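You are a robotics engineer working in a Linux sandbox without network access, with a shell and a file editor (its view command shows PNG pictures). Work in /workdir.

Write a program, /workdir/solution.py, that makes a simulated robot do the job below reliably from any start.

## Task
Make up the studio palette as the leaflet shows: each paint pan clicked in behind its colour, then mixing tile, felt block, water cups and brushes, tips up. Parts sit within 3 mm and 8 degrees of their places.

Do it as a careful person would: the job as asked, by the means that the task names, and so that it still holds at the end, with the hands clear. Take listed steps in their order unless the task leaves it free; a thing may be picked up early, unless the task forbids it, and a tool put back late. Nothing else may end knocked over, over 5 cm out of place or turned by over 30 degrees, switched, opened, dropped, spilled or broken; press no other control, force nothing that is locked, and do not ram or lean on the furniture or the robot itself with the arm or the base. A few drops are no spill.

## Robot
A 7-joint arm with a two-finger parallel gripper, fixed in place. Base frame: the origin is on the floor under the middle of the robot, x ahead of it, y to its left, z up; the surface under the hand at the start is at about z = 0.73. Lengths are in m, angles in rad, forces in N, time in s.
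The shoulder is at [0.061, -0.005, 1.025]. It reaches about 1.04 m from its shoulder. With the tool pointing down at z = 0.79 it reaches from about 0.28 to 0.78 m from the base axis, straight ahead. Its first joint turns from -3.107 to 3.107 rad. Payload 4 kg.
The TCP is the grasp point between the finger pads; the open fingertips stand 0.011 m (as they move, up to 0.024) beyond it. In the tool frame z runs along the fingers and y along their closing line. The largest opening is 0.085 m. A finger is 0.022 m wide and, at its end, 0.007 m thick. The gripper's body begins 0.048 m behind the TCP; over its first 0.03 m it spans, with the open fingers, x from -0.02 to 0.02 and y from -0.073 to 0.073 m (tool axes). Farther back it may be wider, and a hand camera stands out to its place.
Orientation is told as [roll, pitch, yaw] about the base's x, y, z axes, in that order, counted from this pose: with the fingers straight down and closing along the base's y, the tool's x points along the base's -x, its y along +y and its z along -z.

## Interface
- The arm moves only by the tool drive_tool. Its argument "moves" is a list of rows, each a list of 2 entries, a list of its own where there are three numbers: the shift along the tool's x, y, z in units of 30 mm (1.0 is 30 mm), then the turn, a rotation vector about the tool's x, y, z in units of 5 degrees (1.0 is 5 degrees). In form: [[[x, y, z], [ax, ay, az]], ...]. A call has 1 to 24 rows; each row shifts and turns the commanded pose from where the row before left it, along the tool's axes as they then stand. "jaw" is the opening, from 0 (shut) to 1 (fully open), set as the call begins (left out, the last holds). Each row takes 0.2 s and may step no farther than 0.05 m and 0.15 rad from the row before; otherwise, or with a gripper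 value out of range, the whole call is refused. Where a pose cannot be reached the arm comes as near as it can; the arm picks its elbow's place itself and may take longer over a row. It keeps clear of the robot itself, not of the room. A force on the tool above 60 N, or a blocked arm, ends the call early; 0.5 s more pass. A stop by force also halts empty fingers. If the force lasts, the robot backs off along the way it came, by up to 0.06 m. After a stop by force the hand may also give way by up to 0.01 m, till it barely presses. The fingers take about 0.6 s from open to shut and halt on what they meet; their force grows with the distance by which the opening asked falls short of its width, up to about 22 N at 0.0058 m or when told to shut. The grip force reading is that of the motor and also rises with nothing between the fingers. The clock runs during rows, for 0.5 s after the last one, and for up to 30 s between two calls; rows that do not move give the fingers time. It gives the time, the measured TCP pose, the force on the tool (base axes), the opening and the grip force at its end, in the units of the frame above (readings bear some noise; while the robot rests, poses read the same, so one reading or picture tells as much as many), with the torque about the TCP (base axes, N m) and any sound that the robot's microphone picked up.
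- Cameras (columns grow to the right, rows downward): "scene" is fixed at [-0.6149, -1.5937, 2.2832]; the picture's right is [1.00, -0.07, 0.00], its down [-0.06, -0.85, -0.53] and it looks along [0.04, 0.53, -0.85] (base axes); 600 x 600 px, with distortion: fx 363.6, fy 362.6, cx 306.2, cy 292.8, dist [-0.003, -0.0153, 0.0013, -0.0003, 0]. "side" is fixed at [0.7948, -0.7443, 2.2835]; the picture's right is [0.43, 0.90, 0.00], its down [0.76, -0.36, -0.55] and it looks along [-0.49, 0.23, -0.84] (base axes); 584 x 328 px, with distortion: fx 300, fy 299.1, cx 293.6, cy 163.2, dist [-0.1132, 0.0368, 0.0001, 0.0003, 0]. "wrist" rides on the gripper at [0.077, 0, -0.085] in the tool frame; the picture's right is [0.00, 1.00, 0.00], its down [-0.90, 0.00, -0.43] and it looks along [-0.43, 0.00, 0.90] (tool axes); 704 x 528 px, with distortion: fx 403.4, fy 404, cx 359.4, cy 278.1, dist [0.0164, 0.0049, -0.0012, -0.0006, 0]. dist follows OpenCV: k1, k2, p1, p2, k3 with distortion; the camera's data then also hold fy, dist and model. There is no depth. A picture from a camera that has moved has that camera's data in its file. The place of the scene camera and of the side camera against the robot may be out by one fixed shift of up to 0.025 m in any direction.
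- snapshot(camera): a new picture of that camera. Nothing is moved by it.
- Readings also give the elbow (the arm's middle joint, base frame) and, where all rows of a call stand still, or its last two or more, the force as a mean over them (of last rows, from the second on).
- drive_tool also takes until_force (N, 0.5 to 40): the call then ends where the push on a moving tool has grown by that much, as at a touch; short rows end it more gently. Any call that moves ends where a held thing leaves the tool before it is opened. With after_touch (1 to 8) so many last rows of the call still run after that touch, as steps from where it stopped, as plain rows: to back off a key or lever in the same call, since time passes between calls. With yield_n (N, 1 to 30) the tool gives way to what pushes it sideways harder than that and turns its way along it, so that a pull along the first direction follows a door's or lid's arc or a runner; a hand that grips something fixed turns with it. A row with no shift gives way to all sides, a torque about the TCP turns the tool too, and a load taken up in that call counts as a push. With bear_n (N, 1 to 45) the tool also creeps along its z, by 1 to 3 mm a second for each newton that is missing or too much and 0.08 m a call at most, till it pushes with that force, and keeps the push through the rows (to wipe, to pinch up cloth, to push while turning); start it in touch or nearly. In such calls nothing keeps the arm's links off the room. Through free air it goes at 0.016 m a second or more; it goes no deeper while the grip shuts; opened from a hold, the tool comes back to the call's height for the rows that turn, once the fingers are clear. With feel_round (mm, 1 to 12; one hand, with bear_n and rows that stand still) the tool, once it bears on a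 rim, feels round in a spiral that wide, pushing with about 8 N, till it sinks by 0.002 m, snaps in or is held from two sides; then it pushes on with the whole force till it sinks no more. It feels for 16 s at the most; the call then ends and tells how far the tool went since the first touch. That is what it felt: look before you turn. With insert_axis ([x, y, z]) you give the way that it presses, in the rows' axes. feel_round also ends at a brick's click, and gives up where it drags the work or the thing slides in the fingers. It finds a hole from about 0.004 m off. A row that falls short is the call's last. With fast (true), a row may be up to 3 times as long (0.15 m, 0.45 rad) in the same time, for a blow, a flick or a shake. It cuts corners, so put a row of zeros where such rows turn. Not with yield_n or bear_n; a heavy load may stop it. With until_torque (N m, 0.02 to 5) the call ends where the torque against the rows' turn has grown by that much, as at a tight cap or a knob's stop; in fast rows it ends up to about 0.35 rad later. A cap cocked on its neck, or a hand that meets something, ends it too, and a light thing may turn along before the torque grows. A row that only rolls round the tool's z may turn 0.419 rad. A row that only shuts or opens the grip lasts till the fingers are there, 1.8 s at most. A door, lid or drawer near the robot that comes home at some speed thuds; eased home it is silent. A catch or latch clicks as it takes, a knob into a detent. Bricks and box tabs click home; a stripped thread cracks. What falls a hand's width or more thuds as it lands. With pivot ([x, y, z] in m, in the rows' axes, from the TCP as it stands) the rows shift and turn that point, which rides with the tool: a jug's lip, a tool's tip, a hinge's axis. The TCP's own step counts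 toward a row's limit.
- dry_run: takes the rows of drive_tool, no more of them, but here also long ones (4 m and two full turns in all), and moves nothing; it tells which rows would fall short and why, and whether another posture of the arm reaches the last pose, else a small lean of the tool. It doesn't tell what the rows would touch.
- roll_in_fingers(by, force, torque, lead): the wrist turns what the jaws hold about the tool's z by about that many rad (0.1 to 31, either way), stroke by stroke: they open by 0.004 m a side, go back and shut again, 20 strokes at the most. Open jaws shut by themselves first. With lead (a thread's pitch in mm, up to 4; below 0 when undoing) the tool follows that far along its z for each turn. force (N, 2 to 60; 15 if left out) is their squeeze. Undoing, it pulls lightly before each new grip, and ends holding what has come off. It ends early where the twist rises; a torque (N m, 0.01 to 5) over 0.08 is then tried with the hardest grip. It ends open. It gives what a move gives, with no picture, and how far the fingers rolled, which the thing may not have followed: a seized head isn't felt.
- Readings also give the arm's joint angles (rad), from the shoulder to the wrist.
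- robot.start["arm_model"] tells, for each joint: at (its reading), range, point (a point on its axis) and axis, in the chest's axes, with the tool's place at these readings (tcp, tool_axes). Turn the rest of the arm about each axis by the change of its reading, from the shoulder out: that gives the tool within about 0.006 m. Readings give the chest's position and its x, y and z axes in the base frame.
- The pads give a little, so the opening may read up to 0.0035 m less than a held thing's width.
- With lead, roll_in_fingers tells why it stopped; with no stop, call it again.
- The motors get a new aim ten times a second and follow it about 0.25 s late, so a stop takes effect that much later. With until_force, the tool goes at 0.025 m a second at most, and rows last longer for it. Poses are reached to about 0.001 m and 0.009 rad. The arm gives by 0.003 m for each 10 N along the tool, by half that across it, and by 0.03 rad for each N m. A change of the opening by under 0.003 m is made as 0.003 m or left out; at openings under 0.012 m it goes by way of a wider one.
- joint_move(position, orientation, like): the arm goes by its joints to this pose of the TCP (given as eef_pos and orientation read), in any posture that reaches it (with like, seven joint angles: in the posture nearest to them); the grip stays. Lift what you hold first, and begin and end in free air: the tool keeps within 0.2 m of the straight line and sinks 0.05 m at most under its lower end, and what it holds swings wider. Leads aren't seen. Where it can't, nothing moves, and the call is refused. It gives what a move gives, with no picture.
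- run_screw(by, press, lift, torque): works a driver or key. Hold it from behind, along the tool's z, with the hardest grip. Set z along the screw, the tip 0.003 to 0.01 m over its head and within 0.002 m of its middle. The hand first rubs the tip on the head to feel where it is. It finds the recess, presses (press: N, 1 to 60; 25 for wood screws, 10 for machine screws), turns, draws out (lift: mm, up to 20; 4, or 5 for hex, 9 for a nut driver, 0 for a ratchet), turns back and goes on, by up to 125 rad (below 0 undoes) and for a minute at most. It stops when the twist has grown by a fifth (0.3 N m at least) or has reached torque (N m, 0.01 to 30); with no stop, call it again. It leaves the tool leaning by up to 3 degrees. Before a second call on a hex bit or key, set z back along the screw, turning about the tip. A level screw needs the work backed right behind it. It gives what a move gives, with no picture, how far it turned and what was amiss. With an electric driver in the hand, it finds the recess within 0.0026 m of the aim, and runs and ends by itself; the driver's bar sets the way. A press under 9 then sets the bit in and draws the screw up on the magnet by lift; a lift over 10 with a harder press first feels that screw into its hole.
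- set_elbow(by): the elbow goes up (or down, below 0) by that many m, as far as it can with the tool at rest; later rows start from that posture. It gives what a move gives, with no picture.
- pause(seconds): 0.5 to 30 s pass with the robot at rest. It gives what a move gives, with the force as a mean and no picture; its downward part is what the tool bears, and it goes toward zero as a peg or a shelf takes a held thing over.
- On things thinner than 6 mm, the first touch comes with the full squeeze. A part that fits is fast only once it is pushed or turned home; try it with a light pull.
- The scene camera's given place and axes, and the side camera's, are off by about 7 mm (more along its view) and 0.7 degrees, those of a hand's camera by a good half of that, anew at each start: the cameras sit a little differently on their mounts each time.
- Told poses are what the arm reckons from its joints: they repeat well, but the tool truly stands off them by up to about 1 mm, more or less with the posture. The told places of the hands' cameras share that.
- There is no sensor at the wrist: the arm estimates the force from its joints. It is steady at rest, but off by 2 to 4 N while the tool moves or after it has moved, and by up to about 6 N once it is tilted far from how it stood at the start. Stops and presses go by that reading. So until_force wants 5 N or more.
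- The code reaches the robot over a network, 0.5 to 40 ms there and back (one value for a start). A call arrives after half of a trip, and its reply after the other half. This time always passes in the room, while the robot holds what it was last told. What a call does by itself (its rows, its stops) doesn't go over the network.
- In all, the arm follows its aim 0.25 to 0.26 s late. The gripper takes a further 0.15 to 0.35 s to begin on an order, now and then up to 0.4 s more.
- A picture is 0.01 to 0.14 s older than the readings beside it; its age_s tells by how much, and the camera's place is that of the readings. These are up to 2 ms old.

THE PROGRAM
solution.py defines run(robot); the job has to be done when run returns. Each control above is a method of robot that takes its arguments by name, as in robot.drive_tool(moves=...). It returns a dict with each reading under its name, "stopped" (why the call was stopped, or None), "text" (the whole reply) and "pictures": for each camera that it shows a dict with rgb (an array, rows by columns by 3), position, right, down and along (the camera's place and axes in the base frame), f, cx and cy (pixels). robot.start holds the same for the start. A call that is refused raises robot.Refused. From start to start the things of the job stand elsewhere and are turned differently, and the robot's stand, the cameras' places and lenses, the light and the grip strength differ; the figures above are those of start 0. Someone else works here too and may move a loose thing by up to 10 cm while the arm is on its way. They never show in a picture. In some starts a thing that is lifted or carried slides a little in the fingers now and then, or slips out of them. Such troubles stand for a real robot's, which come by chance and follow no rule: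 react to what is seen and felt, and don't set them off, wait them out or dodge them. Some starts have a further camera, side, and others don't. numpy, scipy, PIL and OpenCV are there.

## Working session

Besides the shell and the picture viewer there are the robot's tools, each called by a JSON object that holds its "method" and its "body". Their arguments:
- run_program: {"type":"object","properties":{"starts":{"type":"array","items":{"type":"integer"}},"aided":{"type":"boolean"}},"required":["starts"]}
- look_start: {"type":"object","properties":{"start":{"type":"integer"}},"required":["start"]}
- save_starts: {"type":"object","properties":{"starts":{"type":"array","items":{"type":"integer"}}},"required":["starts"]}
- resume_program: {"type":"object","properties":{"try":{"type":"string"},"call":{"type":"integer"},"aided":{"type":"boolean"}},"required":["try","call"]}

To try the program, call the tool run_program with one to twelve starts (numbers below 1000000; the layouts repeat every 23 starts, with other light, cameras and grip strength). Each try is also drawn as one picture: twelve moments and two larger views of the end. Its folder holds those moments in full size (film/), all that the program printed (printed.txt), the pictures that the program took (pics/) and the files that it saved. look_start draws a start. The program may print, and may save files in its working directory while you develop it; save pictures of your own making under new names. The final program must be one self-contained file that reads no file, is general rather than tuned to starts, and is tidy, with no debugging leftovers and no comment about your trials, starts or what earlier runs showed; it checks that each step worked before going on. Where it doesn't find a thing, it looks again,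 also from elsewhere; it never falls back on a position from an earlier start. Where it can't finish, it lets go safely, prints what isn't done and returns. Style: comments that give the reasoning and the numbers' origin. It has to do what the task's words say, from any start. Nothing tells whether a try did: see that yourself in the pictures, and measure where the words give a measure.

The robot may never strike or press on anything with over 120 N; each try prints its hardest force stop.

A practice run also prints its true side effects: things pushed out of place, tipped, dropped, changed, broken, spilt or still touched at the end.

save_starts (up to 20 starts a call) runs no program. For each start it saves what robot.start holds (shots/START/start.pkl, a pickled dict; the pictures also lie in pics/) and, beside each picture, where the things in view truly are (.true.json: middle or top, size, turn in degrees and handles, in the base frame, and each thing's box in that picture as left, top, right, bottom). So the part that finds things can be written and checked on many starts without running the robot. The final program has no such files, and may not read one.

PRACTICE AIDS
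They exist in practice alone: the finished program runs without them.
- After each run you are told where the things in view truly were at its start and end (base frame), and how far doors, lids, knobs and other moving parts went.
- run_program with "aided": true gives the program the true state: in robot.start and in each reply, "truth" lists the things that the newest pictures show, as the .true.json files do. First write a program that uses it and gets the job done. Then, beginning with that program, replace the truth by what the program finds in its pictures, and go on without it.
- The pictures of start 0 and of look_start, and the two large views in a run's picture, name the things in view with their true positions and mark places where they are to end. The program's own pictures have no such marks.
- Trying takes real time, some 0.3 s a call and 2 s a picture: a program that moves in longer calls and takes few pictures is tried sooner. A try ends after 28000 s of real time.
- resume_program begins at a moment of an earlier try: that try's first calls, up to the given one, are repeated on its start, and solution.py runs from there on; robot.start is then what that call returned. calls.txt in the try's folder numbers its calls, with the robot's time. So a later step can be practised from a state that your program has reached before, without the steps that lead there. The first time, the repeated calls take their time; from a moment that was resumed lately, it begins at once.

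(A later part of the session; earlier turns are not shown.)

```bash
cd /workdir; cat src/g_bench.py
```

```text
# ---------------------------------------------------------------------------
# The bench: where things are, how to look at them, and how to get about without touching them

DESK = 0.73                             # as told; the palette is touched for the exact height
FLOORS = np.array([0, 4, 8]) * MM       # the desk, the pans' tray and the board of the other parts
HEADROOM = 26 * MM                      # over the palette's top; clears its holder and the brush rack
HIGH, LOW = 0.22, 0.18                  # heights of the TCP for looking; both pass over an unseen brush
SIDES = np.array([0, 80, 160]) * DEG    # turns of the hand for looking at one spot from all round
# Spots to look at, as (distance, bearing): together they cover the desk as far as the arm reaches.
LOOKOUTS = [distance * toward(bearing * DEG)[:2] for distance, bearing in (
    (0.6, 2), (0.67, 30), (0.64, -24), (0.46, -25), (0.46, 25), (0.7, 5), (0.6, 55), (0.6, -52))]


@dataclass(eq=False)
class Part:
    kind: Kind
    name: str
    seat: np.ndarray            # its foot when it is home, in the palette's frame
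    tone: np.ndarray = None     # a pan's colour, as its swatch has it
    frame: np.ndarray = None    # where it was last seen
    blocked: tuple = (0, 0, 0)  # the fingers' closing line when they last met something beside it
    lost: bool = True
    placed: bool = False
    clicked: bool = False

    def is_near(self, frame, distance):
        return self.frame is not None and norm(self.frame[:2, 3] - frame[:2, 3]) < distance


def kit_parts():
    """All parts in the leaflet's order. Each pocket lies right behind its swatch."""
    def part(kind, name, hole, yaw=0.0):
        return Part(kind, name, level_pose(hole - UP * kind.depth, yaw))

    def numbered(kind, holes, yaw=0.0):
        return [part(kind, f"{kind.name} {number}", hole, yaw) for number, hole in enumerate(holes, 1)]

    return (numbered(PAN, POCKETS, np.pi / 2) + [part(TILE, TILE.name, TILE_RECESS), part(FELT, FELT.name, FELT_RECESS)]
            + numbered(CUP, CUP_RECESSES) + numbered(BRUSH, BRUSH_HOLES))


class Bench:
    def __init__(self, robot):
        self.robot = robot
        self.arm = Arm(robot)
        self.mount = np.eye(4)
        self.desk = DESK
        self.palette = None
        self.rack = None
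        self.parts = kit_parts()
        self.load = None        # the part in the hand
        self.grasp = None       # how it was taken
        self.held = None        # its pose in the tool's frame

    # -- what is where

    def frame_of(self, part):
        if part is self.load:
            return self.arm.tool @ self.held
        return self.palette @ part.seat if part.placed else part.frame

    def body_of(self, part):
        return put(self.frame_of(part), part.kind.corners())

    def others(self, part=None):
        """The parts that stand at known places, apart from this one and the one in the hand."""
        return [other for other in self.parts if not other.lost and other not in (part, self.load)]

    def obstacles(self, part=None):
        """Points on all that the hand has to keep clear of."""
        clouds = [np.zeros((1, 3))]
        if self.palette is not None:
            clouds += [put(self.palette, HOLDER_POINTS), put(self.palette, PALETTE_POINTS)]
        if self.rack is not None:
            clouds.append(put(self.rack, RACK_POINTS))
        for other in self.parts:
            if other.frame is not None and other not in (part, self.load):
                clouds.append(put(self.frame_of(other), other.kind.points()))
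        return np.vstack(clouds)

    def on_palette(self, place):
        return np.all(np.abs(put(inv(self.palette), place)[:2]) < PALETTE_SIZE[:2] / 2)

    # -- getting about

    def is_clear(self, tool, opening, points):
        """Whether the hand and its load keep 8 mm from the points."""
        riders = [(tool, hand_boxes(opening))]
        if self.load:
            riders.append((tool @ self.held, self.load.kind.box()))
        return all(clearance(frame, boxes, points) > 8 * MM for frame, boxes in riders)

    def route(self, goal, opening):
        """The lowest clear way up, across and down to a pose; it may swing in toward the robot."""
        start, points = self.arm.aim, self.obstacles()
        corners = np.vstack([box_corners(*box) for box in hand_boxes(opening)])
        if self.load:
            corners = np.vstack([corners, put(self.held, self.load.kind.corners())])
        halfway = halfway_between(start, goal)
        inward = -unit(halfway[:3, 3] * [1, 1, 0])
        lowest = min((corners @ tool[2, :3]).min() for tool in (start, halfway, goal))
        first = max(self.desk + PALETTE_SIZE[2] + HEADROOM - lowest, start[2, 3], goal[2, 3])
        for height, swing in itertools.product(first + np.arange(12) * 15 * MM, (0, 0.05, 0.1)):
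            way = [at_height(tool, height) for tool in (start, shifted(halfway, swing * inward), goal)]
            poses = [between(a, b, share) for a, b in zip(way, way[1:]) for share in np.linspace(0, 1, 12)]
            if all(self.is_clear(tool, opening, points) for tool in poses):
                break
        return way + [goal]

    def travel(self, goal, opening=None):
        """Rises first and sinks last, with a halt at both corners, which the arm would else cut."""
        arm = self.arm
        up, halfway, over, goal = self.route(goal, max(arm.opening, opening or 0))
        pace = 30 * MM if self.load else 45 * MM
        for goals, share, jaw in (([up], 0.5, None), ([halfway, over], 1, opening), ([goal], 0.5, None)):
            if arm.is_at(goals[-1], jaw):
                continue
            arrived = arm.move(*goals, pace=share * pace, rest=1, opening=jaw)
            self.check_load()
            if not arrived:
                raise Trouble(f"the arm stopped on its way ({arm.stopped})")

    def check_load(self):
        """The pads give by up to 3.5 mm, so fingers that have shut further are empty."""
        arm, part = self.arm, self.load
        if part and (arm.opening < self.grasp.width - 4.5 * MM or "left the tool" in (arm.stopped or "")):
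            part.frame, part.lost, self.load = self.frame_of(part), True, None
            raise Trouble(f"{part.name} is no longer between the fingers")

    # -- looking

    def look(self):
        picture = self.robot.snapshot(camera="wrist")["pictures"]["wrist"]
        return View(picture, self.mount, self.arm.tool, self.arm.opening)

    def look_at(self, place, height, turn=0.0):
        """A picture with the place about 15 degrees ahead of the camera, well clear of the fingers."""
        heading = bearing_of(place) - 15 * DEG - turn
        ahead = 0.077 - np.tan(15 * DEG) * (height + 0.085)
        spot = place[:2] + ahead * toward(heading)[:2]
        spot *= np.clip(norm(spot), 0.36, 0.7) / norm(spot)
        tool = hand_pose((*spot, self.desk + height), heading)
        while not self.is_clear(tool, 70 * MM, self.obstacles()):
            tool = shifted(tool, UP * 20 * MM)
        self.travel(tool, None if self.load else 70 * MM)
        return self.look()

    def view_of(self, view, part, frame):
        """The view less the other parts that lie nearer to the camera than the part at this pose."""
        def distance(kind, at):
            return norm(view.eye_in(at) - kind.middle())

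        return view.behind(self.body_of(other) for other in self.others(part)
                           if distance(other.kind, self.frame_of(other)) < distance(part.kind, frame))

    # -- the palette

    def fit_palette(self, view, guess, doubt):
        bodies = (put(guess @ part.seat, part.kind.corners()) if part.placed else self.body_of(part)
                  for part in self.parts if not part.lost)
        return fit_outline(palette_outline, guess, doubt, view.behind(bodies))

    def spot_palette(self, view):
        """The swatches repeat every 35 mm, so the search also answers one swatch to the side; the
        fit of the whole outline tells which answer is right."""
        found = search_plane(view, np.vstack([STRIP_EDGES, SWATCH_EDGES]), self.desk + PALETTE_SIZE[2],
                             np.arange(-180, 180, 2) * DEG, 2 * MM, 6)
        fits = [self.fit_palette(view, guess, doubts(5, 5, 0.6, 3)) for guess, _ in found]
        return max(fits, key=lambda fit: fit.agreement * min(fit.in_view, 0.5), default=Fit(None, 0, 0))

    def find_palette(self):
        """Searches the desk. A palette seen from aside only counts after a look at its middle."""
        places = LOOKOUTS if self.palette is None else [self.palette[:2, 3]] + LOOKOUTS
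        for place in places:
            for _ in range(3):
                fit = self.spot_palette(self.look_at(place, LOW))
                if fit.agreement < 0.45:
                    break
                if fit.agreement > 0.75 and fit.in_view > 0.55 and norm(fit.frame[:2, 3] - place) < 0.08:
                    self.set_palette(fit.frame)
                    return
                place = fit.frame[:2, 3]
        raise Trouble("the palette is nowhere to be seen")

    def set_palette(self, frame):
        self.palette = level_pose((*frame[:2, 3], self.desk + PALETTE_SIZE[2]), yaw_of(frame))

    def track_palette(self, view):
        """The palette's pose as this very picture has it, or None if it has been moved away. A
        middling fit has to beat those one swatch to either side."""
        fit = self.fit_palette(view, self.palette, doubts(2, 1, 0.3, 0.7))
        if fit.agreement < 0.85:
            beside = [self.palette @ pose(side * (POCKETS[1] - POCKETS[0])) for side in (-1, 1)]
            rivals = [self.fit_palette(view, guess, doubts(2, 1, 0.3, 0.7)).agreement for guess in beside]
            if fit.agreement < max(0.65, *rivals):
                return None
        self.set_palette(fit.frame)
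        return fit.frame

    def calibrate(self):
        """Finds how the camera truly sits on the hand. The palette must stay put while the hand
        turns about over it; that leaves the height open, which one light touch settles."""
        for _ in range(4):
            self.find_palette()
            sightings = []
            for turn in SIDES[::-1]:
                view = self.look_at(self.palette[:2, 3], LOW, turn)
                sightings.append((view, self.spot_palette(view), 0.6 * MM))
            if not self.solve_mount(sightings, self.desk + PALETTE_SIZE[2], 4 * MM):
                continue
            top, view = self.touch_palette()
            sightings.append((view, self.fit_palette(view, self.palette, doubts(3, 5, 0.6, 1)), 0.25 * MM))
            if self.solve_mount(sightings, top, 0.1 * MM):
                return
        raise Trouble("the views of the palette do not agree with each other")

    def touch_palette(self):
        """Feels the bare wood between pockets and cups; gives its height and a close picture."""
        arm, opening = self.arm, 14 * MM
        tips = put(self.palette, np.array([77, -23, 0]) * MM)
        heading = min(wrap(yaw_of(self.palette) + np.pi / 2), bearing_of(tips) - 5 * DEG)
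        touching = hand_pose(tips + UP * finger_reach(opening), heading)
        self.travel(shifted(touching, UP * 30 * MM), opening)
        view = self.look()
        if arm.move(shifted(touching, -UP * 20 * MM), pace=2.2 * MM, until_force=6):
            raise Trouble("the fingers did not meet the palette")
        return arm.tool[2, 3] - finger_reach(arm.opening) + arm.force / ARM_STIFFNESS, view

    def solve_mount(self, sightings, top, top_doubt):
        """Fits the camera's offset and the palette's pose to (view, fit, doubt) sightings. Keeps
        them and gives True if the sightings agree."""
        if any(fit.agreement < 0.6 for _, fit, _ in sightings):
            return False

        def misses(values):
            mount, palette = pose(values[:3], values[3:6]), level_pose(values[6:9], values[9])
            seen = [step_between(palette, view.told @ mount @ inv(view.camera) @ fit.frame)
                    / np.repeat([doubt, 2.5e-3], 3) for view, fit, doubt in sightings]
            # The mount is told to be off by about 4 mm, more along the view, and 0.4 degrees.
            return np.concatenate(seen + [values[:6] / [5e-3, 5e-3, 10e-3, 8e-3, 8e-3, 8e-3],
                                          [(values[8] - top) / top_doubt]])

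        first = np.r_[np.zeros(6), self.palette[:3, 3], yaw_of(self.palette)]
        solved = least_squares(misses, first, x_scale=1e-3)
        if np.abs(solved.fun).max() > 6:
            return False
        self.mount, self.desk = pose(solved.x[:3], solved.x[3:6]), solved.x[8] - PALETTE_SIZE[2]
        self.palette = level_pose(solved.x[6:9], solved.x[9])
        return True

    def palette_views(self, spot):
        """Pictures of a spot of the palette from all round, each with the palette's pose in it."""
        for turn in itertools.chain(SIDES, SIDES):
            view = self.look_at(put(self.palette, spot), HIGH, turn)
            palette = self.track_palette(view)
            if palette is None:
                self.find_palette()
            else:
                yield view, palette

    def read_swatches(self):
        pans = self.parts[:len(SWATCHES)]
        for view, palette in self.palette_views(np.mean(STRIPS, axis=0)):
            for pan, swatch in zip(pans, SWATCHES):
                colour = view.colour(palette @ pose(swatch), (18 * MM, 6 * MM))
                if pan.tone is None and colour is not None:
                    pan.tone = tone(as_paint(colour))
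            if all(pan.tone is not None for pan in pans):
                return
        raise Trouble("the swatches cannot be made out")

    # -- the loose parts

    def floors_at(self, place, kind):
        """The heights at which a part may stand there. A brush stands only in its rack or holder."""
        if self.on_palette(place):
            return self.palette[2, 3] - np.array([0] if kind is BRUSH else [0, RECESS_DEPTH])
        return self.desk + (FLOORS[-1:] if kind is BRUSH else FLOORS)

    def outline_at(self, kind, frame):
        """What is sure to show of a part at this pose."""
        may_be_sunk = tilt_of(frame) < FALLEN and (kind is BRUSH or self.on_palette(frame[:3, 3]))
        return kind.sunk_outline() if may_be_sunk else kind.outline

    def guesses(self, view, kind):
        """Rough poses, with their search scores, of upright parts on the desk and on the palette."""
        level = self.desk + FLOORS[-1 if kind is BRUSH else 1]
        found = [(guess, score) for guess, score in upright_guesses(view, kind, level)
                 if not self.on_palette(guess[:3, 3])]
        if view.shows(put(self.palette, PALETTE_POINTS)).any():
            found += [(guess, score) for guess, score in upright_guesses(view, kind, self.palette[2, 3])
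                      if self.on_palette(guess[:3, 3])]
        return found

    def sightings(self, view, kind, taken):
        """Sure fits of upright parts of a kind, away from the (kind, pose) pairs already taken."""
        rated = []
        for guess, score in self.guesses(view, kind):
            if score + 1 > kind.sure:
                floors = [guess[2, 3]] if kind is PAN else self.floors_at(guess[:3, 3], kind)
                fit = best_of(fit_standing(view, kind, self.outline_at(kind, guess), guess, floor)
                              for floor in floors)
                if fit.in_view > 0.75 and score + fit.agreement > kind.sure:
                    rated.append((score + fit.agreement, fit.frame))
        found = []
        for _, frame in sorted(rated, key=lambda entry: -entry[0]):
            middle = put(frame, [kind.middle()])
            if all(clearance(at, other.box(), middle) > kind.size[1] / 4 for other, at in taken):
                taken.append((kind, frame))
                found.append(frame)
        return found

    def survey(self, looks):
        """Takes the (place, height, turn) looks until no part is missing, and gives their pictures.
        The pans stand together and so do the rest, so the first look that shows only some of a
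        group is followed by two more at that spot, from other sides."""
        lost = [part for part in self.parts if part.lost]
        taken = [(part.kind, self.frame_of(part)) for part in self.others()]
        found = {kind: [] for kind in (TILE, CUP, FELT, BRUSH, PAN)}

        def missing(kind):
            return sum(part.kind is kind for part in lost) > len(found[kind])

        looks, views = list(looks), []
        while looks and any(map(missing, found)):
            views.append(self.look_at(*looks.pop(0)))
            for group in ([TILE, CUP, FELT, BRUSH], [PAN]):
                first = not any(found[kind] for kind in group)
                for kind in filter(missing, group):
                    found[kind] += [(frame, paint_tone(views[-1], frame) if kind is PAN else None)
                                    for frame in self.sightings(views[-1], kind, taken)]
                frames = [frame for kind in group for frame, _ in found[kind]]
                if first and frames and any(map(missing, group)):
                    looks[:0] = [(np.mean(frames, axis=0)[:2, 3], HIGH, turn) for turn in SIDES[:2]]
        for kind, seen in found.items():
            self.identify([part for part in lost if part.kind is kind], seen)
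        self.find_rack()
        return views

    @staticmethod
    def identify(parts, seen):
        """Shares out (pose, tone) sightings; pans go by the least total difference in colour."""
        costs = np.zeros((len(parts), len(seen)))
        for (row, part), (column, (_, colour)) in itertools.product(enumerate(parts), enumerate(seen)):
            costs[row, column] = 0 if colour is None else np.sum((part.tone - colour) ** 2)
        for row, column in zip(*linear_sum_assignment(costs)):
            parts[row].frame, parts[row].lost = seen[column][0], False

    def find_rack(self):
        """The rack is known by the two brushes that stand in it."""
        feet = [part.frame[:3, 3] for part in self.others() if part.kind is BRUSH and not part.placed]
        if len(feet) == 2 and abs(norm(feet[0] - feet[1]) - RACK_PITCH) < 10 * MM:
            self.rack = level_pose(np.mean(feet, axis=0), bearing_of(feet[0] - feet[1]))

    def find_fallen(self, part, views):
        """Looks for a part in any attitude. One pose has to fit all these pictures of one spot."""
        kind, fits = part.kind, [Fit(None, 0, 0)]
        views = [view.behind(map(self.body_of, self.others())) for view in views]
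        for view in views:
            guesses = [guess for guess, _ in self.guesses(view, kind)[:4]]
            for floor in (self.desk + FLOORS[1], self.palette[2, 3]):
                guesses += lying_guesses(view, kind, floor)
            fits += [fit_outline(self.outline_at(kind, guess), guess, doubts(6, 6, 8, 8), *views, reach=10)
                     for guess in guesses]
        fit = max(fits, key=lambda fit: fit.agreement * min(fit.in_view, 0.5))
        if fit.agreement > 0.7 and fit.in_view > 0.35:
            part.frame, part.lost = fit.frame, False

    def find(self, part):
        """Looks for a lost part, and for others on the way: from all round where it was last seen,
        then all over the desk."""
        if part.frame is not None:
            if self.on_palette(part.frame[:3, 3]):
                self.find_palette()
            frames = [other.frame for other in self.parts if other.lost and other.is_near(part.frame, 0.22)]
            views = self.survey((np.mean(frames, axis=0)[:2, 3], LOW if turn else HIGH, turn) for turn in SIDES)
            if part.lost:
                self.find_fallen(part, views)
        if part.lost:
            self.survey((place, HIGH, turn) for turn in SIDES[:2] for place in LOOKOUTS[1:] + LOOKOUTS[:1])
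        if part.lost:
            raise Trouble(f"{part.name} is nowhere to be seen")
```

```bash
cd /workdir; cat src/h_job.py
```

```text
# ---------------------------------------------------------------------------
# The job

TRIES = 6   # for each part; righting one that lies upside down takes three of them


@dataclass
class Grip:
    """One way to have the fingers round a part: by which turn of it, and how far open."""
    turn: np.ndarray
    opening: float
    cost: float


class Job(Bench):
    # -- planning

    def best_grips(self, part, frame, grasp, blocked=(0, 0, 0)):
        """The ways to hold a part that stands at a pose, the best first: with room all the way
        down, short of the arm's full stretch, and with the camera on the robot's side."""
        kind, points, grips = part.kind, self.obstacles(part), []
        points = points[norm(points[:, :2] - frame[:2, 3], axis=1) < 0.25]
        turns = kind.turns() if tilt_of(frame) < FALLEN else [np.eye(4)]
        for turn, gap in itertools.product(turns, (12 * MM, 6 * MM)):
            tool, opening = frame @ turn @ grasp.tool, grasp.width + gap
            twist = heading_of(tool) - bearing_of(tool[:3, 3])
            stretch = self.arm.stretch(hover_pose(tool, kind, frame, 0))
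            if not -205 * DEG < twist < 20 * DEG or stretch > 0.99:
                continue
            room = min((clearance(shifted(tool, UP * rise), hand_boxes(opening), points)
                        for rise in np.arange(0, 0.1, 0.02) if len(points)), default=1)
            if room > 1 * MM:
                cost = (8 * max(0, 1 - room / (10 * MM)) ** 2 + (gap < 10 * MM) + 60 * max(0, stretch - 0.94)
                        + abs(twist + 25 * DEG) / (90 * DEG) + 12 * (tool[:3, 1] @ blocked) ** 2)
                grips.append(Grip(turn, opening, cost))
        return sorted(grips, key=lambda grip: grip.cost)

    def can_visit(self, *tools):
        """Whether the arm can come down on these poses, one after the other."""
        way = []
        for before, tool in zip((self.arm.aim,) + tools, tools):
            over = shifted(tool, UP * 0.05)
            way += [shifted(halfway_between(before, tool), UP * 0.05), over, tool, over]
        return self.arm.can_follow(way)

    def plan(self, part, grasps):
        """The best grasp, with its grip for taking the part, by which it can also be put in."""
        plans, seat = [], self.palette @ part.seat
        for grasp in grasps:
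            for take, leave in itertools.product(self.best_grips(part, part.frame, grasp, part.blocked)[:4],
                                                 self.best_grips(part, seat, grasp)[:4]):
                plans.append((grasp.cost + take.cost + leave.cost, grasp, take, leave))
        for _, grasp, take, leave in sorted(plans, key=lambda plan: plan[0])[:20]:
            if self.can_visit(part.frame @ take.turn @ grasp.tool, seat @ leave.turn @ grasp.tool):
                return grasp, take
        return None

    def grip_at_seat(self, part, grasps):
        seat = self.palette @ part.seat
        for grasp in grasps:
            for grip in self.best_grips(part, seat, grasp)[:8]:
                if self.can_visit(seat @ grip.turn @ grasp.tool):
                    return seat @ grip.turn @ grasp.tool, grip
        raise Trouble(f"the hand has no way to the place of {part.name}")

    # -- taking

    def lose(self, part, why):
        """Where one part is astray its neighbours may be too, so they are all sought anew."""
        for other in self.parts:
            other.lost |= not other.placed and other.is_near(part.frame, 0.22)
        return Trouble(f"{part.name} {why}")

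    def locate(self, view, part, guess):
        """The part's exact pose. If it stands level, its size in the picture tells on which floor."""
        kind, view, fit = part.kind, self.view_of(view, part, guess), Fit(guess, 0, 0)
        outline = self.outline_at(kind, guess)
        if tilt_of(guess) < 2 * DEG:
            rough = fit_outline(outline, guess, doubts(4, 2, 0.3, 5), view, reach=10).frame
            fits = [fit_standing(view, kind, outline, rough, floor)
                    for floor in self.floors_at(guess[:3, 3], kind)]
            free = fit_outline(outline, best_of(fits).frame, doubts(5, 5, 0.2, 3), view, reach=3).frame
            fit = min(fits, key=lambda fit: abs(fit.frame[2, 3] - free[2, 3]))
        if fit.agreement < 0.8:
            tilted = fit_tilted(view, kind, outline, guess)
            fit = tilted if tilted.agreement > fit.agreement + 0.12 else fit
        if fit.agreement < 0.65 or fit.in_view < 0.35:
            raise self.lose(part, "is not where it was seen")
        colour = paint_tone(view, fit.frame) if kind is PAN and tilt_of(fit.frame) < FALLEN else None
        if colour is not None:
            nearest = min(norm(pan.tone - colour) for pan in self.parts if pan.kind is PAN)
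            if norm(part.tone - colour) > 1.6 * nearest:
                raise self.lose(part, "is not the pan that stands there")
        return fit.frame

    def take(self, part, grasp, grip):
        """Looks at the part from just above, since it may have been moved, and grips it."""
        arm, kind, frame = self.arm, part.kind, part.frame @ grip.turn
        self.travel(hover_pose(frame @ grasp.tool, kind, frame), grip.opening)
        part.frame = self.locate(self.look(), part, frame)
        tool = part.frame @ grasp.tool
        if not arm.move(hover_pose(tool, kind, part.frame, 24 * MM), tool, pace=5 * MM, until_force=8):
            # A touch in the last millimetres is the floor beside a part that is tilted or sunk.
            if arm.tool[2, 3] - tool[2, 3] > 4 * MM:
                part.blocked = tool[:3, 1]
                raise self.lose(part, "was not reached: the fingers met something on their way down")
            arm.ease_off()
        arm.set_opening(0)
        if abs(arm.opening - grasp.width) > 3.5 * MM:
            arm.set_opening(grip.opening)
            raise self.lose(part, "is not between the fingers")
        # The closing fingers have centred it between them.
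        self.load, self.grasp, self.held = part, grasp, inv(arm.tool) @ part.frame
        self.held[1, 3] = 0
        part.clicked = arm.clicked = False

    def see_load(self, view):
        """Refits the part in the hand. The pads leave it free to slide and to pitch only. It counts
        as having done so if it now hangs lower, or if that fits much better."""
        pads = level_pose(UP * self.grasp.tips[2, 3], heading_of(self.grasp.tips))
        outline, guess = riding(self.load.kind.outline, inv(pads)), self.frame_of(self.load) @ pads
        firm = fit_outline(outline, guess, doubts(1.2, 0.4, 0.6, 0.6), view)
        doubt = np.array([5 * MM, 1 * MM, 3 * MM, 0.01, 0.1, 0.01])
        slid = best_of(fit_outline(outline, guess @ pose(-UP * drop * MM, (0, pitch * DEG, 0)), doubt, view)
                       for pitch in ((0, -12, 12) if firm.agreement < 0.85 else (0,)) for drop in (0, 4, 8))
        margin = 0 if slid.frame[2, 3] < guess[2, 3] - 1.5 * MM else 0.1
        fit = slid if slid.agreement > firm.agreement + margin else firm
        if fit.agreement < 0.6:
            raise Trouble(f"{self.load.name} cannot be made out between the fingers")
        self.held = inv(view.tool) @ fit.frame @ inv(pads)

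    # -- putting down

    def let_go(self, opening):
        """Takes the strain off first, or the part would spring away as the fingers open."""
        self.arm.ease_off()
        self.check_load()
        part, part.frame, self.load = self.load, self.frame_of(self.load), None
        self.arm.set_opening(opening)

    def set_down(self, tool):
        """Lowers the load by touch at this pose of the tool. It has to be looked for afterwards."""
        part = self.load
        self.travel(shifted(tool, UP * (RACK_HEIGHT + 6 * MM)))
        self.arm.move(shifted(tool, -UP * 10 * MM), pace=2 * MM, until_force=6)
        self.check_load()
        self.let_go(self.grasp.width + 10 * MM)
        part.lost = True

    def put_back(self):
        if self.load:
            self.set_down(self.load.frame @ inv(self.held))

    def clearing(self, part):
        """A spot on the bare desk between the robot and the kit, with 8 cm of room if there is one."""
        points = self.obstacles(part)[:, :2]
        spots = [0.4 * toward(bearing * DEG) + UP * self.desk for bearing in (0, -10, 10, -20, 20)]
        return max(spots, key=lambda spot: min(norm(points - spot[:2], axis=1).min(), 0.08))

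    def turn_over(self, part):
        """Carries a fallen part to the clearing. There the hand swings by 62 degrees, which stands
        it on an edge from where it drops onto the next face; one that is upside down needs that
        twice. A brush is only laid out with its tip to the right, to be taken aslant."""
        kind, frame, spot = part.kind, part.frame, self.clearing(part)
        top = frame[:3, 2] if abs(frame[2, 2]) < 0.8 else frame[:3, 1]
        for lean, side in itertools.product((0, 10, -10, 20, -20), (1, -1)):
            swing = 0 if kind is BRUSH else 62 * side
            # The camera lets the hand lean less toward its side than away from it.
            if not -55 < lean + swing < 45:
                continue
            grasp = lying_grasp(kind, frame, bearing_of(side * top), lean * DEG)
            # The last joint cannot head the hand to the left, so that case goes in two steps.
            twist = 0 if kind is BRUSH and side < 0 else -np.pi / 2
            there = hand_pose(spot, bearing_of(spot) + twist, (lean + swing) * DEG) @ inv(grasp.tips)
            there = shifted(there, UP * (spot[2] - put(there, kind.corners())[:, 2].min()))
            for grip in self.best_grips(part, frame, grasp, part.blocked)[:1]:
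                if self.can_visit(frame @ grasp.tool, there @ grasp.tool):
                    self.take(part, grasp, grip)
                    self.set_down(there @ grasp.tool)
                    return
        raise Trouble(f"the hand has no way to {part.name} where it fell")

    # -- putting in

    def look_over_seat(self, part, grasps):
        """Hovers over the part's place, which moves if the palette does. Gives the picture, the
        place as that picture has it, and the grip."""
        for _ in range(3):
            tool, grip = self.grip_at_seat(part, grasps)
            seat = self.palette @ part.seat @ grip.turn
            if self.load:
                self.travel(shifted(seat @ inv(self.held), UP * (part.kind.depth + HEADROOM)))
            else:
                self.travel(hover_pose(tool, part.kind, seat), grip.opening)
            view = self.look()
            palette = self.track_palette(view)
            if palette is not None:
                seat = palette @ part.seat @ grip.turn
                return view, level_pose(seat[:3, 3], yaw_of(seat)), grip
            self.find_palette()
        raise Trouble(f"the palette cannot be made out at the place of {part.name}")

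    def fit_seated(self, view, part, seat):
        """The part's fit near its place, and whether it is home: the task allows 3 mm and 8 degrees,
        of which some is kept for the error of the fit."""
        kind, view = part.kind, self.view_of(view, part, seat)

        def is_home(fit):
            off = put(fit.frame, kind.middle()) - put(seat, kind.middle())
            return (fit.agreement > 0.65 and fit.in_view > 0.3 and norm(off[:2]) < 2.2 * MM
                    and abs(off[2]) < 2.6 * MM and norm(step_between(seat, fit.frame)[3:]) < 2.5 * DEG)

        fit = fit_outline(kind.sunk_outline(), seat, doubts(1, 1.2, 1, 2), view)
        if fit.agreement < 0.8 or not is_home(fit):
            tilted = fit_tilted(view, kind, kind.sunk_outline(), seat)
            fit = tilted if tilted.agreement > fit.agreement + 0.08 else fit
        return fit, is_home(fit)

    def check_seat(self, part, grasps):
        """Whether the part is home, by a look from close above. Notes where it is if that shows."""
        view, seat, _ = self.look_over_seat(part, grasps)
        fit, home = self.fit_seated(view, part, seat)
        part.lost = not home and (fit.agreement < 0.75 or fit.frame[2, 3] < seat[2, 3] - 2.6 * MM)
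        if not part.lost:
            part.frame = fit.frame
        return home

    def lower_into(self, seat):
        """Lowers the load into a recess and tells whether it went in. A pocket leaves less than
        0.5 mm on each side, which is about the arm's scatter, so the load may have to feel its way."""
        arm, part, depth = self.arm, self.load, self.load.kind.depth
        home = seat @ inv(self.held)

        def over_rim():
            self.check_load()
            return self.frame_of(part)[2, 3] - seat[2, 3] - depth

        if arm.move(*(shifted(home, UP * (depth + gap)) for gap in (8 * MM, 3 * MM)), pace=5 * MM, until_force=8):
            arm.move(shifted(home, -UP * 5 * MM), pace=1.3 * MM, until_force=6)
        # Rounded edges let it sink by up to 2 mm while it still rests on the rim.
        if -3.2 * MM < over_rim() < 4 * MM:
            arm.feel_round()
        if over_rim() < -3.2 * MM:
            return True
        # It may have slid in the fingers, so the picture has the last word.
        view = self.look()
        palette = self.track_palette(view)
        return palette is not None and self.fit_seated(view, part, palette @ part.seat)[1]

    def insert(self, part):
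        """Carries the load to its place and puts it in. Part and palette are measured in the same
        picture, so the camera's errors cancel."""
        for _ in range(4):
            view, seat, grip = self.look_over_seat(part, [self.grasp])
            self.see_load(view)
            if self.lower_into(seat):
                self.let_go(grip.opening)
                return
        raise Trouble(f"{part.name} does not go into its place")

    def click_in(self, part):
        """Presses a pan home with the shut fingers, which unlike a grip cannot pull it out again.
        Push fits want up to 24 N, and the arm gives 0.55 mm for each."""
        arm = self.arm
        for _ in range(2):
            tool, _ = self.grip_at_seat(part, [Grasp(hand_pose(UP * PAN.size[2]), 0.0)])
            self.travel(shifted(tool, UP * 6 * MM), 0.0)
            arm.move(shifted(tool, -UP * 20 * MM), pace=1.5 * MM, until_force=27)
            if arm.clicked:
                return
        raise Trouble(f"{part.name} did not click")

    def bring_home(self, part):
        """Does the next step for a part that is not home, and tells whether it is now."""
        kind, fallen = part.kind, tilt_of(part.frame) > FALLEN
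        if not fallen:
            plan = self.plan(part, upright_grasps(kind))
        elif kind is BRUSH:
            plan = self.plan(part, [lying_grasp(kind, part.frame, bearing_of(part.frame[:3, 2]), -52 * DEG)])
        else:
            plan = None
        if plan is None and fallen:
            self.turn_over(part)
            return False
        if plan is None:
            raise Trouble(f"the hand has no way to {part.name}")
        self.take(part, *plan)
        self.insert(part)
        return self.check_seat(part, [self.grasp])

    def put_in(self, part):
        """A lost part that was last seen over its place may well have dropped into it."""
        self.put_back()
        home = (part.lost and part.is_near(self.palette @ part.seat, 25 * MM)
                and self.check_seat(part, list(upright_grasps(part.kind))))
        if not home:
            if part.lost:
                self.find(part)
            if not self.bring_home(part):
                raise Trouble(f"{part.name} is not in its place yet")
        if part.kind is PAN and not part.clicked:
            self.click_in(part)
            part.clicked = True
        part.placed = True

    def put_all_in(self, parts):
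        """A part that went astray is seen to at once. One that cannot be got at waits for the
        others, which may be in the way."""
        queue = [(part, 1) for part in parts]
        while queue:
            part, tries = queue.pop(0)
            try:
                self.put_in(part)
            except Trouble as trouble:
                print(f"Try {tries} of {TRIES}: {trouble}")
                if tries < TRIES:
                    queue.insert(0 if part.lost or self.load else len(queue), (part, tries + 1))

    def inspect(self):
        """Looks the palette over. A part that no picture shows at home has to be seen to again."""
        doubtful = [part for part in self.parts if part.placed]
        for view, palette in itertools.islice(self.palette_views(np.zeros(3)), len(SIDES)):
            doubtful = [part for part in doubtful if not self.fit_seated(view, part, palette @ part.seat)[1]]
            if not doubtful:
                break
        for part in doubtful:
            part.frame, part.placed, part.lost = self.frame_of(part), False, True

    def work(self):
        self.arm.take_posture()
        self.calibrate()
        self.read_swatches()
        for last_round in (False, True):
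            for kind in (PAN, TILE, FELT, CUP, BRUSH):
                self.put_all_in([part for part in self.parts if part.kind is kind and not part.placed])
            if not last_round:
                self.put_back()
                self.inspect()

    def withdraw(self):
        """Puts down what is still held and raises the open hand clear of everything."""
        self.put_back()
        self.travel(at_height(self.arm.aim, self.desk + HIGH + 0.03), 70 * MM)


def run(robot):
    job = Job(robot)
    for step in (job.work, job.withdraw):
        try:
            step()
        except (Trouble, robot.Refused) as trouble:
            print(f"Stopped: {trouble}")
    undone = [part.name for part in job.parts if not part.placed]
    print("Not done: " + ", ".join(undone) if undone else "The palette is made up.")
```

```bash
cd /workdir; cat build.py tail_dev.py digest.py dev.py t18.py part.sh ed.py; ls runs; df -h /workdir | tail -1
```

```text
import sys,glob
s=''.join(open(f).read() for f in sorted(glob.glob('/workdir/src/*.py')))
for t in sys.argv[1:]: s+='\n\n'+open(t).read()
open('/workdir/solution.py','w').write(s.rstrip()+'\n')
# ---- development hooks
import pickle, time, traceback
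LOG=open('trace.txt','w'); VIEWS=[]; T0=time.time(); J={}
def tr(*a): print(*a,file=LOG,flush=True)
def r1(x,k=1e3,d=1): return np.round(np.asarray(x)*k,d).tolist()
class Spy:
    def __init__(s,r): s._r=r; s.n=0; s.start=r.start; s.Refused=r.Refused; s.truth=r.start.get('truth'); s.t=0
    def __getattr__(s,name):
        f=getattr(s._r,name)
        def g(**kw):
            s.n+=1; r=f(**kw)
            if name=='snapshot': s.truth=r.get('truth'); return r
            if name=='dry_run':
                if 'short' in r['text']: tr(f'  #{s.n} dry',r['text'][:160])
                return r
            s.t=r['time_s']; heard=[l for l in r['text'].split('\n') if 'heard' in l]
            tr(f"  #{s.n} t{r['time_s']} {name[:5]} {len(kw.get('moves',[]))}",{k:(round(v,2) if isinstance(v,float) else v) for k,v in kw.items() if k in('jaw','until_force','bear_n','feel_round')},r1(r['eef_pos']),r1(r['orientation'],1/DEG),'F',r['ft_force'],'w',r1(r['grip_width']),r['gripper_force'],'j',r1([r['joint angles'][i] for i in (2,3,5,6)],1,2),(r['stopped'] or '').replace('the force on the tool changed by as much as was asked','touch').split('; the commanded')[0][:120],*heard,*[l for l in r['text'].split('\n') if 'reach' in l])
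            return r
        return g
def hook(cls,name,before=None,after=None):
    f=getattr(cls,name)
    def g(self,*a,**k):
        if before: before(self,*a,**k)
        r=f(self,*a,**k)
        if after: after(self,r,*a,**k)
        return r
    setattr(cls,name,g)
def fr(F): return None if F is None else (r1(F[:3,3]),r1(yaw_of(F),1/DEG),r1(tilt_of(F),1/DEG))
_fit=fit_outline
LAST={}
def fit_outline(view,outline,guess,doubt,*a,**k):
    f=_fit(view,outline,guess,doubt,*a,**k); LAST['f']=f; LAST['g']=guess; LAST.setdefault('all',[]).append(round(float(f.agreement),2)); return f
def lastfit(): f=LAST['f']; return f"d={r1(step_between(LAST['g'],f.frame))} ag {f.agreement:.2f} iv {f.in_view:.2f}"
def on_look(s,v):
    VIEWS.append(dict(n=s.robot.n,tool=v.tool,opening=s.arm.opening,mount=s.mount,palette=s.palette,desk=s.desk,load=s.load and s.load.name,held=s.held,truth=s.robot.truth,parts=[(p.frame,p.lost,p.placed,p.colour) for p in s.parts]))
    tr(f'  #{s.robot.n} PICTURE')
def near_truth(s,F):
    T=[t for t in (s.robot.truth or []) if 'palette' not in t['name'] and 'stand' not in t['name']]
    if not T or F is None: return ''
    t=min(T,key=lambda t:norm(np.array(t['centre'][:2])-F[:2,3])); return f"TRUE {t['name']} {t['centre']} {t['yaw']} {t.get('tilt')} {t.get('foot_top_z')}"
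hook(Bench,'look',after=on_look)
hook(Bench,'spot_palette',after=lambda s,f,v:tr('spot_palette',fr(f.frame),round(f.agreement,2),round(f.in_view,2)))
hook(Bench,'solve_mount',after=lambda s,r,S,top,d:tr('mount',r,r1(step_between(np.eye(4),s.mount)),'top',r1(top),fr(s.palette),[r1(step_between(s.palette,v.told@s.mount@inv(v.camera)@f.frame)) for v,f,_ in S if f.frame is not None]))
hook(Bench,'track_palette',after=lambda s,r,v:tr('track',lastfit()))
hook(Bench,'find_parts',after=lambda s,r:[tr('part',p.name,p.lost,fr(p.frame),near_truth(s,p.frame)) for p in s.parts if not p.placed])
hook(Job,'put_in',before=lambda s,p:tr('=====',p.name,f'real {time.time()-T0:.0f}s'))
hook(Job,'plan',after=lambda s,r,p:tr('plan lean',r1(np.pi-tilt_of(r[0]),1/DEG),[(r1(yaw_of(g.turn),1/DEG),r1(g.opening),r1(g.cost,1)) for g in r[1:]]))
hook(Job,'locate',after=lambda s,r,v,p,g:tr('locate',fr(r),'moved',r1(step_between(g,r)),LAST['all'][-5:],r1(LAST['f'].frame[2,3]-r[2,3]),near_truth(s,r)))
def b4(s,v): J['held']=s.held; J['n']=len(LAST['all'])
hook(Job,'see_load',before=b4,after=lambda s,r,*a:tr('see_load',r1(step_between(J['held'],s.held)),LAST['all'][J['n']:],near_truth(s,s.frame_of(s.load))))
hook(Job,'is_home',after=lambda s,r,v,P,p:tr('is_home',r,lastfit(),near_truth(s,P@p.seat)))
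def on_check(s):
    if s.load and s.palette is not None and s.on_palette(s.frame_of(s.load)[:3,3]) and s.arm.stopped:
        tr('contact foot rel seat',r1(put(inv(s.palette),s.frame_of(s.load)[:3,3])-s.load.seat[:3,3],1e3,2))
hook(Bench,'check_load',before=on_check)
_ti=Trouble.__init__
def ti(s,m): _ti(s,m); tr('TROUBLE',m,lastfit() if LAST else '')
Trouble.__init__=ti
_run=run
def run(robot):
    try: _run(Spy(robot))
    finally:
        pickle.dump(VIEWS,open('views.pkl','wb')); tr(f'end real {time.time()-T0:.0f}s'); LOG.close()
import sys,re,glob,ast,numpy as np
def L(s): return ast.literal_eval(s)
for d in sorted(glob.glob(f'runs/{sys.argv[1]}_start*'),key=lambda d:int(d.split('start')[1])):
    try: T=open(d+'/trace.txt').read().split('\n')
    except FileNotFoundError: continue
    part='setup'; notes=[]; ag={'track':[],'locate':[],'load':[],'home':[],'spot':[]}; feels=[]; snaps=0; pics=0; t_first=None; slides=[]
    for l in T:
        if l.startswith('====='):
            part=l[6:].split(' real')[0].replace('paint ',''); 
            if t_first is None: t_first=(t,pics)
        m=re.match(r'  #(\d+) t([\d.]+)',l)
        if m: n,t=int(m[1]),float(m[2])
        if 'PICTURE' in l: pics+=1
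        if 'feel_round' in l: feels.append(part.replace('pan ',''))
        snaps+='snap' in l
        if l.startswith('track'): ag['track'].append(float(re.search(r'ag ([\d.]+)',l)[1]))
        if l.startswith('is_home'):
            ag['home'].append((float(re.search(r'ag ([\d.]+)',l)[1]),part))
        if l.startswith('locate'):
            mv=L(re.search(r'moved (\[.*?\])',l)[1]); ag['locate'].append((max(L(re.search(r'moved \[.*?\] (\[.*?\])',l)[1])[1:]),part))
            if np.hypot(*mv[:2])>3.5: notes.append(f'{part} #{n} locate moved {mv}')
        if l.startswith('see_load'):
            a,b=re.findall(r'\[.*?\]',l)[:2]; a,b=L(a),L(b); ag['load'].append((b[0],part))
            if np.linalg.norm(a[:3])>1.6 or max(map(abs,a[3:]))>30 or len(b)>1: notes.append(f'{part} #{n} load {a} {b}')
        if l.startswith('TROUBLE') or l.startswith('mount False') or 'heard' in l and 'snap' not in l or ' dry ' in l: notes.append(f'{part} #{n} '+l.strip()[:230])
        elif m and re.search(r'stopped|reach',l) and not re.search('touch|it sank',l): notes.append(f'{part} '+l.strip()[:260])
    print(d[5:],f'setup {t_first} end {t} snaps {snaps} feels {feels} min',{k:min(v) for k,v in ag.items() if v},T[-2])
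    for x in notes[:int(sys.argv[2]) if len(sys.argv)>2 else 12]: print('    ',x)
import glob, json, pickle, numpy as np, cv2
def load_src():
    return ''.join(open(f).read() for f in sorted(glob.glob('/workdir/src/*.py')))
exec(compile(load_src(),'core','exec'))
from mont import mont
R0=np.diag([-1.,1,-1])
def tool_from(r):
    T=np.eye(4); T[:3,:3]=Rotation.from_euler('xyz',r['orientation']).as_matrix()@R0; T[:3,3]=r['eef_pos']; return T
def start_view(s,mount=np.eye(4)):
    d=pickle.load(open(f'/workdir/shots/{s}/start.pkl','rb'))
    return View(d['pictures']['wrist'],mount,tool_from(d),d['grip_width'])
def truth(s):
    T={}
    for c in ['scene','wrist','side']:
        try:
            for t in json.load(open(f'/workdir/shots/{s}/pics/000_{c}.true.json'))['things']: T[(t['name'],tuple(t['centre']))]=t
        except FileNotFoundError: pass
    return list(T.values())
def canvas(v,k=2): return cv2.resize(v.rgb[:,:,::-1].astype(np.uint8),None,fx=k,fy=k,interpolation=cv2.INTER_CUBIC)
def draw(im,v,frame,outline,k=2,col=(0,255,0)):
    e=v.find_edges(frame,outline,2)
    if not len(e.found): return
    px=v.project(put(frame,e.places)); good=e.found&(np.abs(e.misses(frame))<1)
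    for u,g in zip(px,good):
        cv2.circle(im,tuple(int(a) for a in np.clip((u+0.5)*k*8-4,-1e5,1e5)),8,col if g else (0,0,255),-1,cv2.LINE_AA,3)
def run_views(run, final_mount=False):
    """{call number: (View, record)} of a dev run."""
    out={}; R=pickle.load(open(f'/workdir/runs/{run}/views.pkl','rb'))
    pics=sorted(f for f in glob.glob(f'/workdir/runs/{run}/pics/*_wrist.png') if not f.endswith('000_wrist.png'))
    for rec,f in zip(R,pics):
        p=json.load(open(f[:-3]+'json')); p['rgb']=cv2.imread(f)[:,:,::-1]
        out[rec['n']]=(View(p,R[-1]['mount'] if final_mount else rec['mount'],rec['tool'],rec['opening']),rec)
    return out
def bgr(v): return np.ascontiguousarray(v.rgb[:,:,::-1].astype(np.uint8))
class Offline(Job):
    def __init__(s,rec):
        s.desk=rec['desk']; s.palette=rec['palette']; s.mount=rec['mount']; s.parts=kit_parts(); s.held=rec['held']
        for p,(f,l,pl,c) in zip(s.parts,rec['parts']): p.frame,p.lost,p.placed,p.tone=f,l,pl,c
        s.load=next((p for p in s.parts if p.name==rec['load']),None)
        s.rack=None; s.grasp=Grasp(*rec['grasp']) if rec.get('grasp') else (next(upright_grasps(s.load.kind)) if s.load else None)
        s.arm=Arm.__new__(Arm); s.arm.tool=s.arm.aim=rec['tool']; s.arm.opening=rec['opening']
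# seated checks on recorded views: after release, on empty seats, and final views
from dev import *
from t13 import RUNS
import sys
from multiprocessing import Pool
def one(run):
    V=list(run_views(run).items()); out=[]
    for i,(n,(v,rec)) in enumerate(V):
        prev=V[i-1][1][1]
        last=i==len(V)-1
        if not(prev['load'] and not rec['load']) and not last: continue
        j=Offline(rec); P=j.track_palette(v)
        if P is None: continue
        for p in j.parts:
            seat=P@p.seat
            tag='final' if last and p.placed else 'rel' if p.name==prev['load'] else 'empty' if not p.placed and norm(seat[:2,3]-v.tool[:2,3])<0.075 else None
            if not tag: continue
            fit,home=j.fit_seated(v,p,seat); off=(put(fit.frame,p.kind.middle())-put(seat,p.kind.middle()))*1e3
            out.append((tag,p.kind.name,home,fit.agreement,fit.in_view,norm(off[:2]),off[2],norm(step_between(seat,fit.frame)[3:])/DEG,run[4:],n,p.name))
    return out
if __name__=='__main__':
    cv2.setNumThreads(1)
    R=sum(Pool(6).map(one,RUNS),[])
    for tag in('rel','final','empty'):
        for k in (PAN,TILE,FELT,CUP,BRUSH):
            A=[r for r in R if r[0]==tag and r[1]==k.name]
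            if not A: continue
            if tag=='empty':
                print(tag,k.name,len(A),'home',sum(r[2] for r in A),'top',[(round(r[3],2),round(r[4],2),round(r[6],1)) for r in sorted(A,key=lambda r:-r[3])[:4]]); continue
            a=np.array([r[3:8] for r in A if r[2]])
            print(tag,k.name,len(A),'min',a.min(0).round(2),'p95',np.percentile(a,95,axis=0).round(2),'max',a.max(0).round(2))
            for r in [r for r in A if not r[2]][:6]: print('    NOT',np.round(r[3:8],2),r[8:])
# usage: part.sh run 'name' [cols]
awk -v p="===== $2 " 'index($0,"=====")==1{f=(index($0,p)==1)} f' runs/$1/trace.txt | sed -E 's/ j \[[^]]*\]//; s/until_force/uf/; s/drive //' | cut -c1-${3:-190}
def sub(f,a,b):
    f='/workdir/'+f; s=open(f).read(); assert s.count(a)==1,(f,a,s.count(a)); open(f,'w').write(s.replace(a,b))
def span(f,a,b,new):
    f='/workdir/'+f; s=open(f).read(); i=s.index(a); j=s.index(b,i); open(f,'w').write(s[:i]+new+s[j:])
003_start1
004_start0
005_start0
006_start0
007_start0
008_start1
008_start10
008_start11
008_start12
008_start2
008_start3
008_start4
008_start5
008_start6
008_start7
008_start8
008_start9
009_start0
010_start0
011_start0
012_start1
012_start2
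012_start3
012_start4
013_start10
013_start11
013_start12
013_start13
013_start14
013_start15
013_start16
013_start5
013_start6
013_start7
013_start8
013_start9
/dev/vda        252G  2.5G   79G   4% /
```

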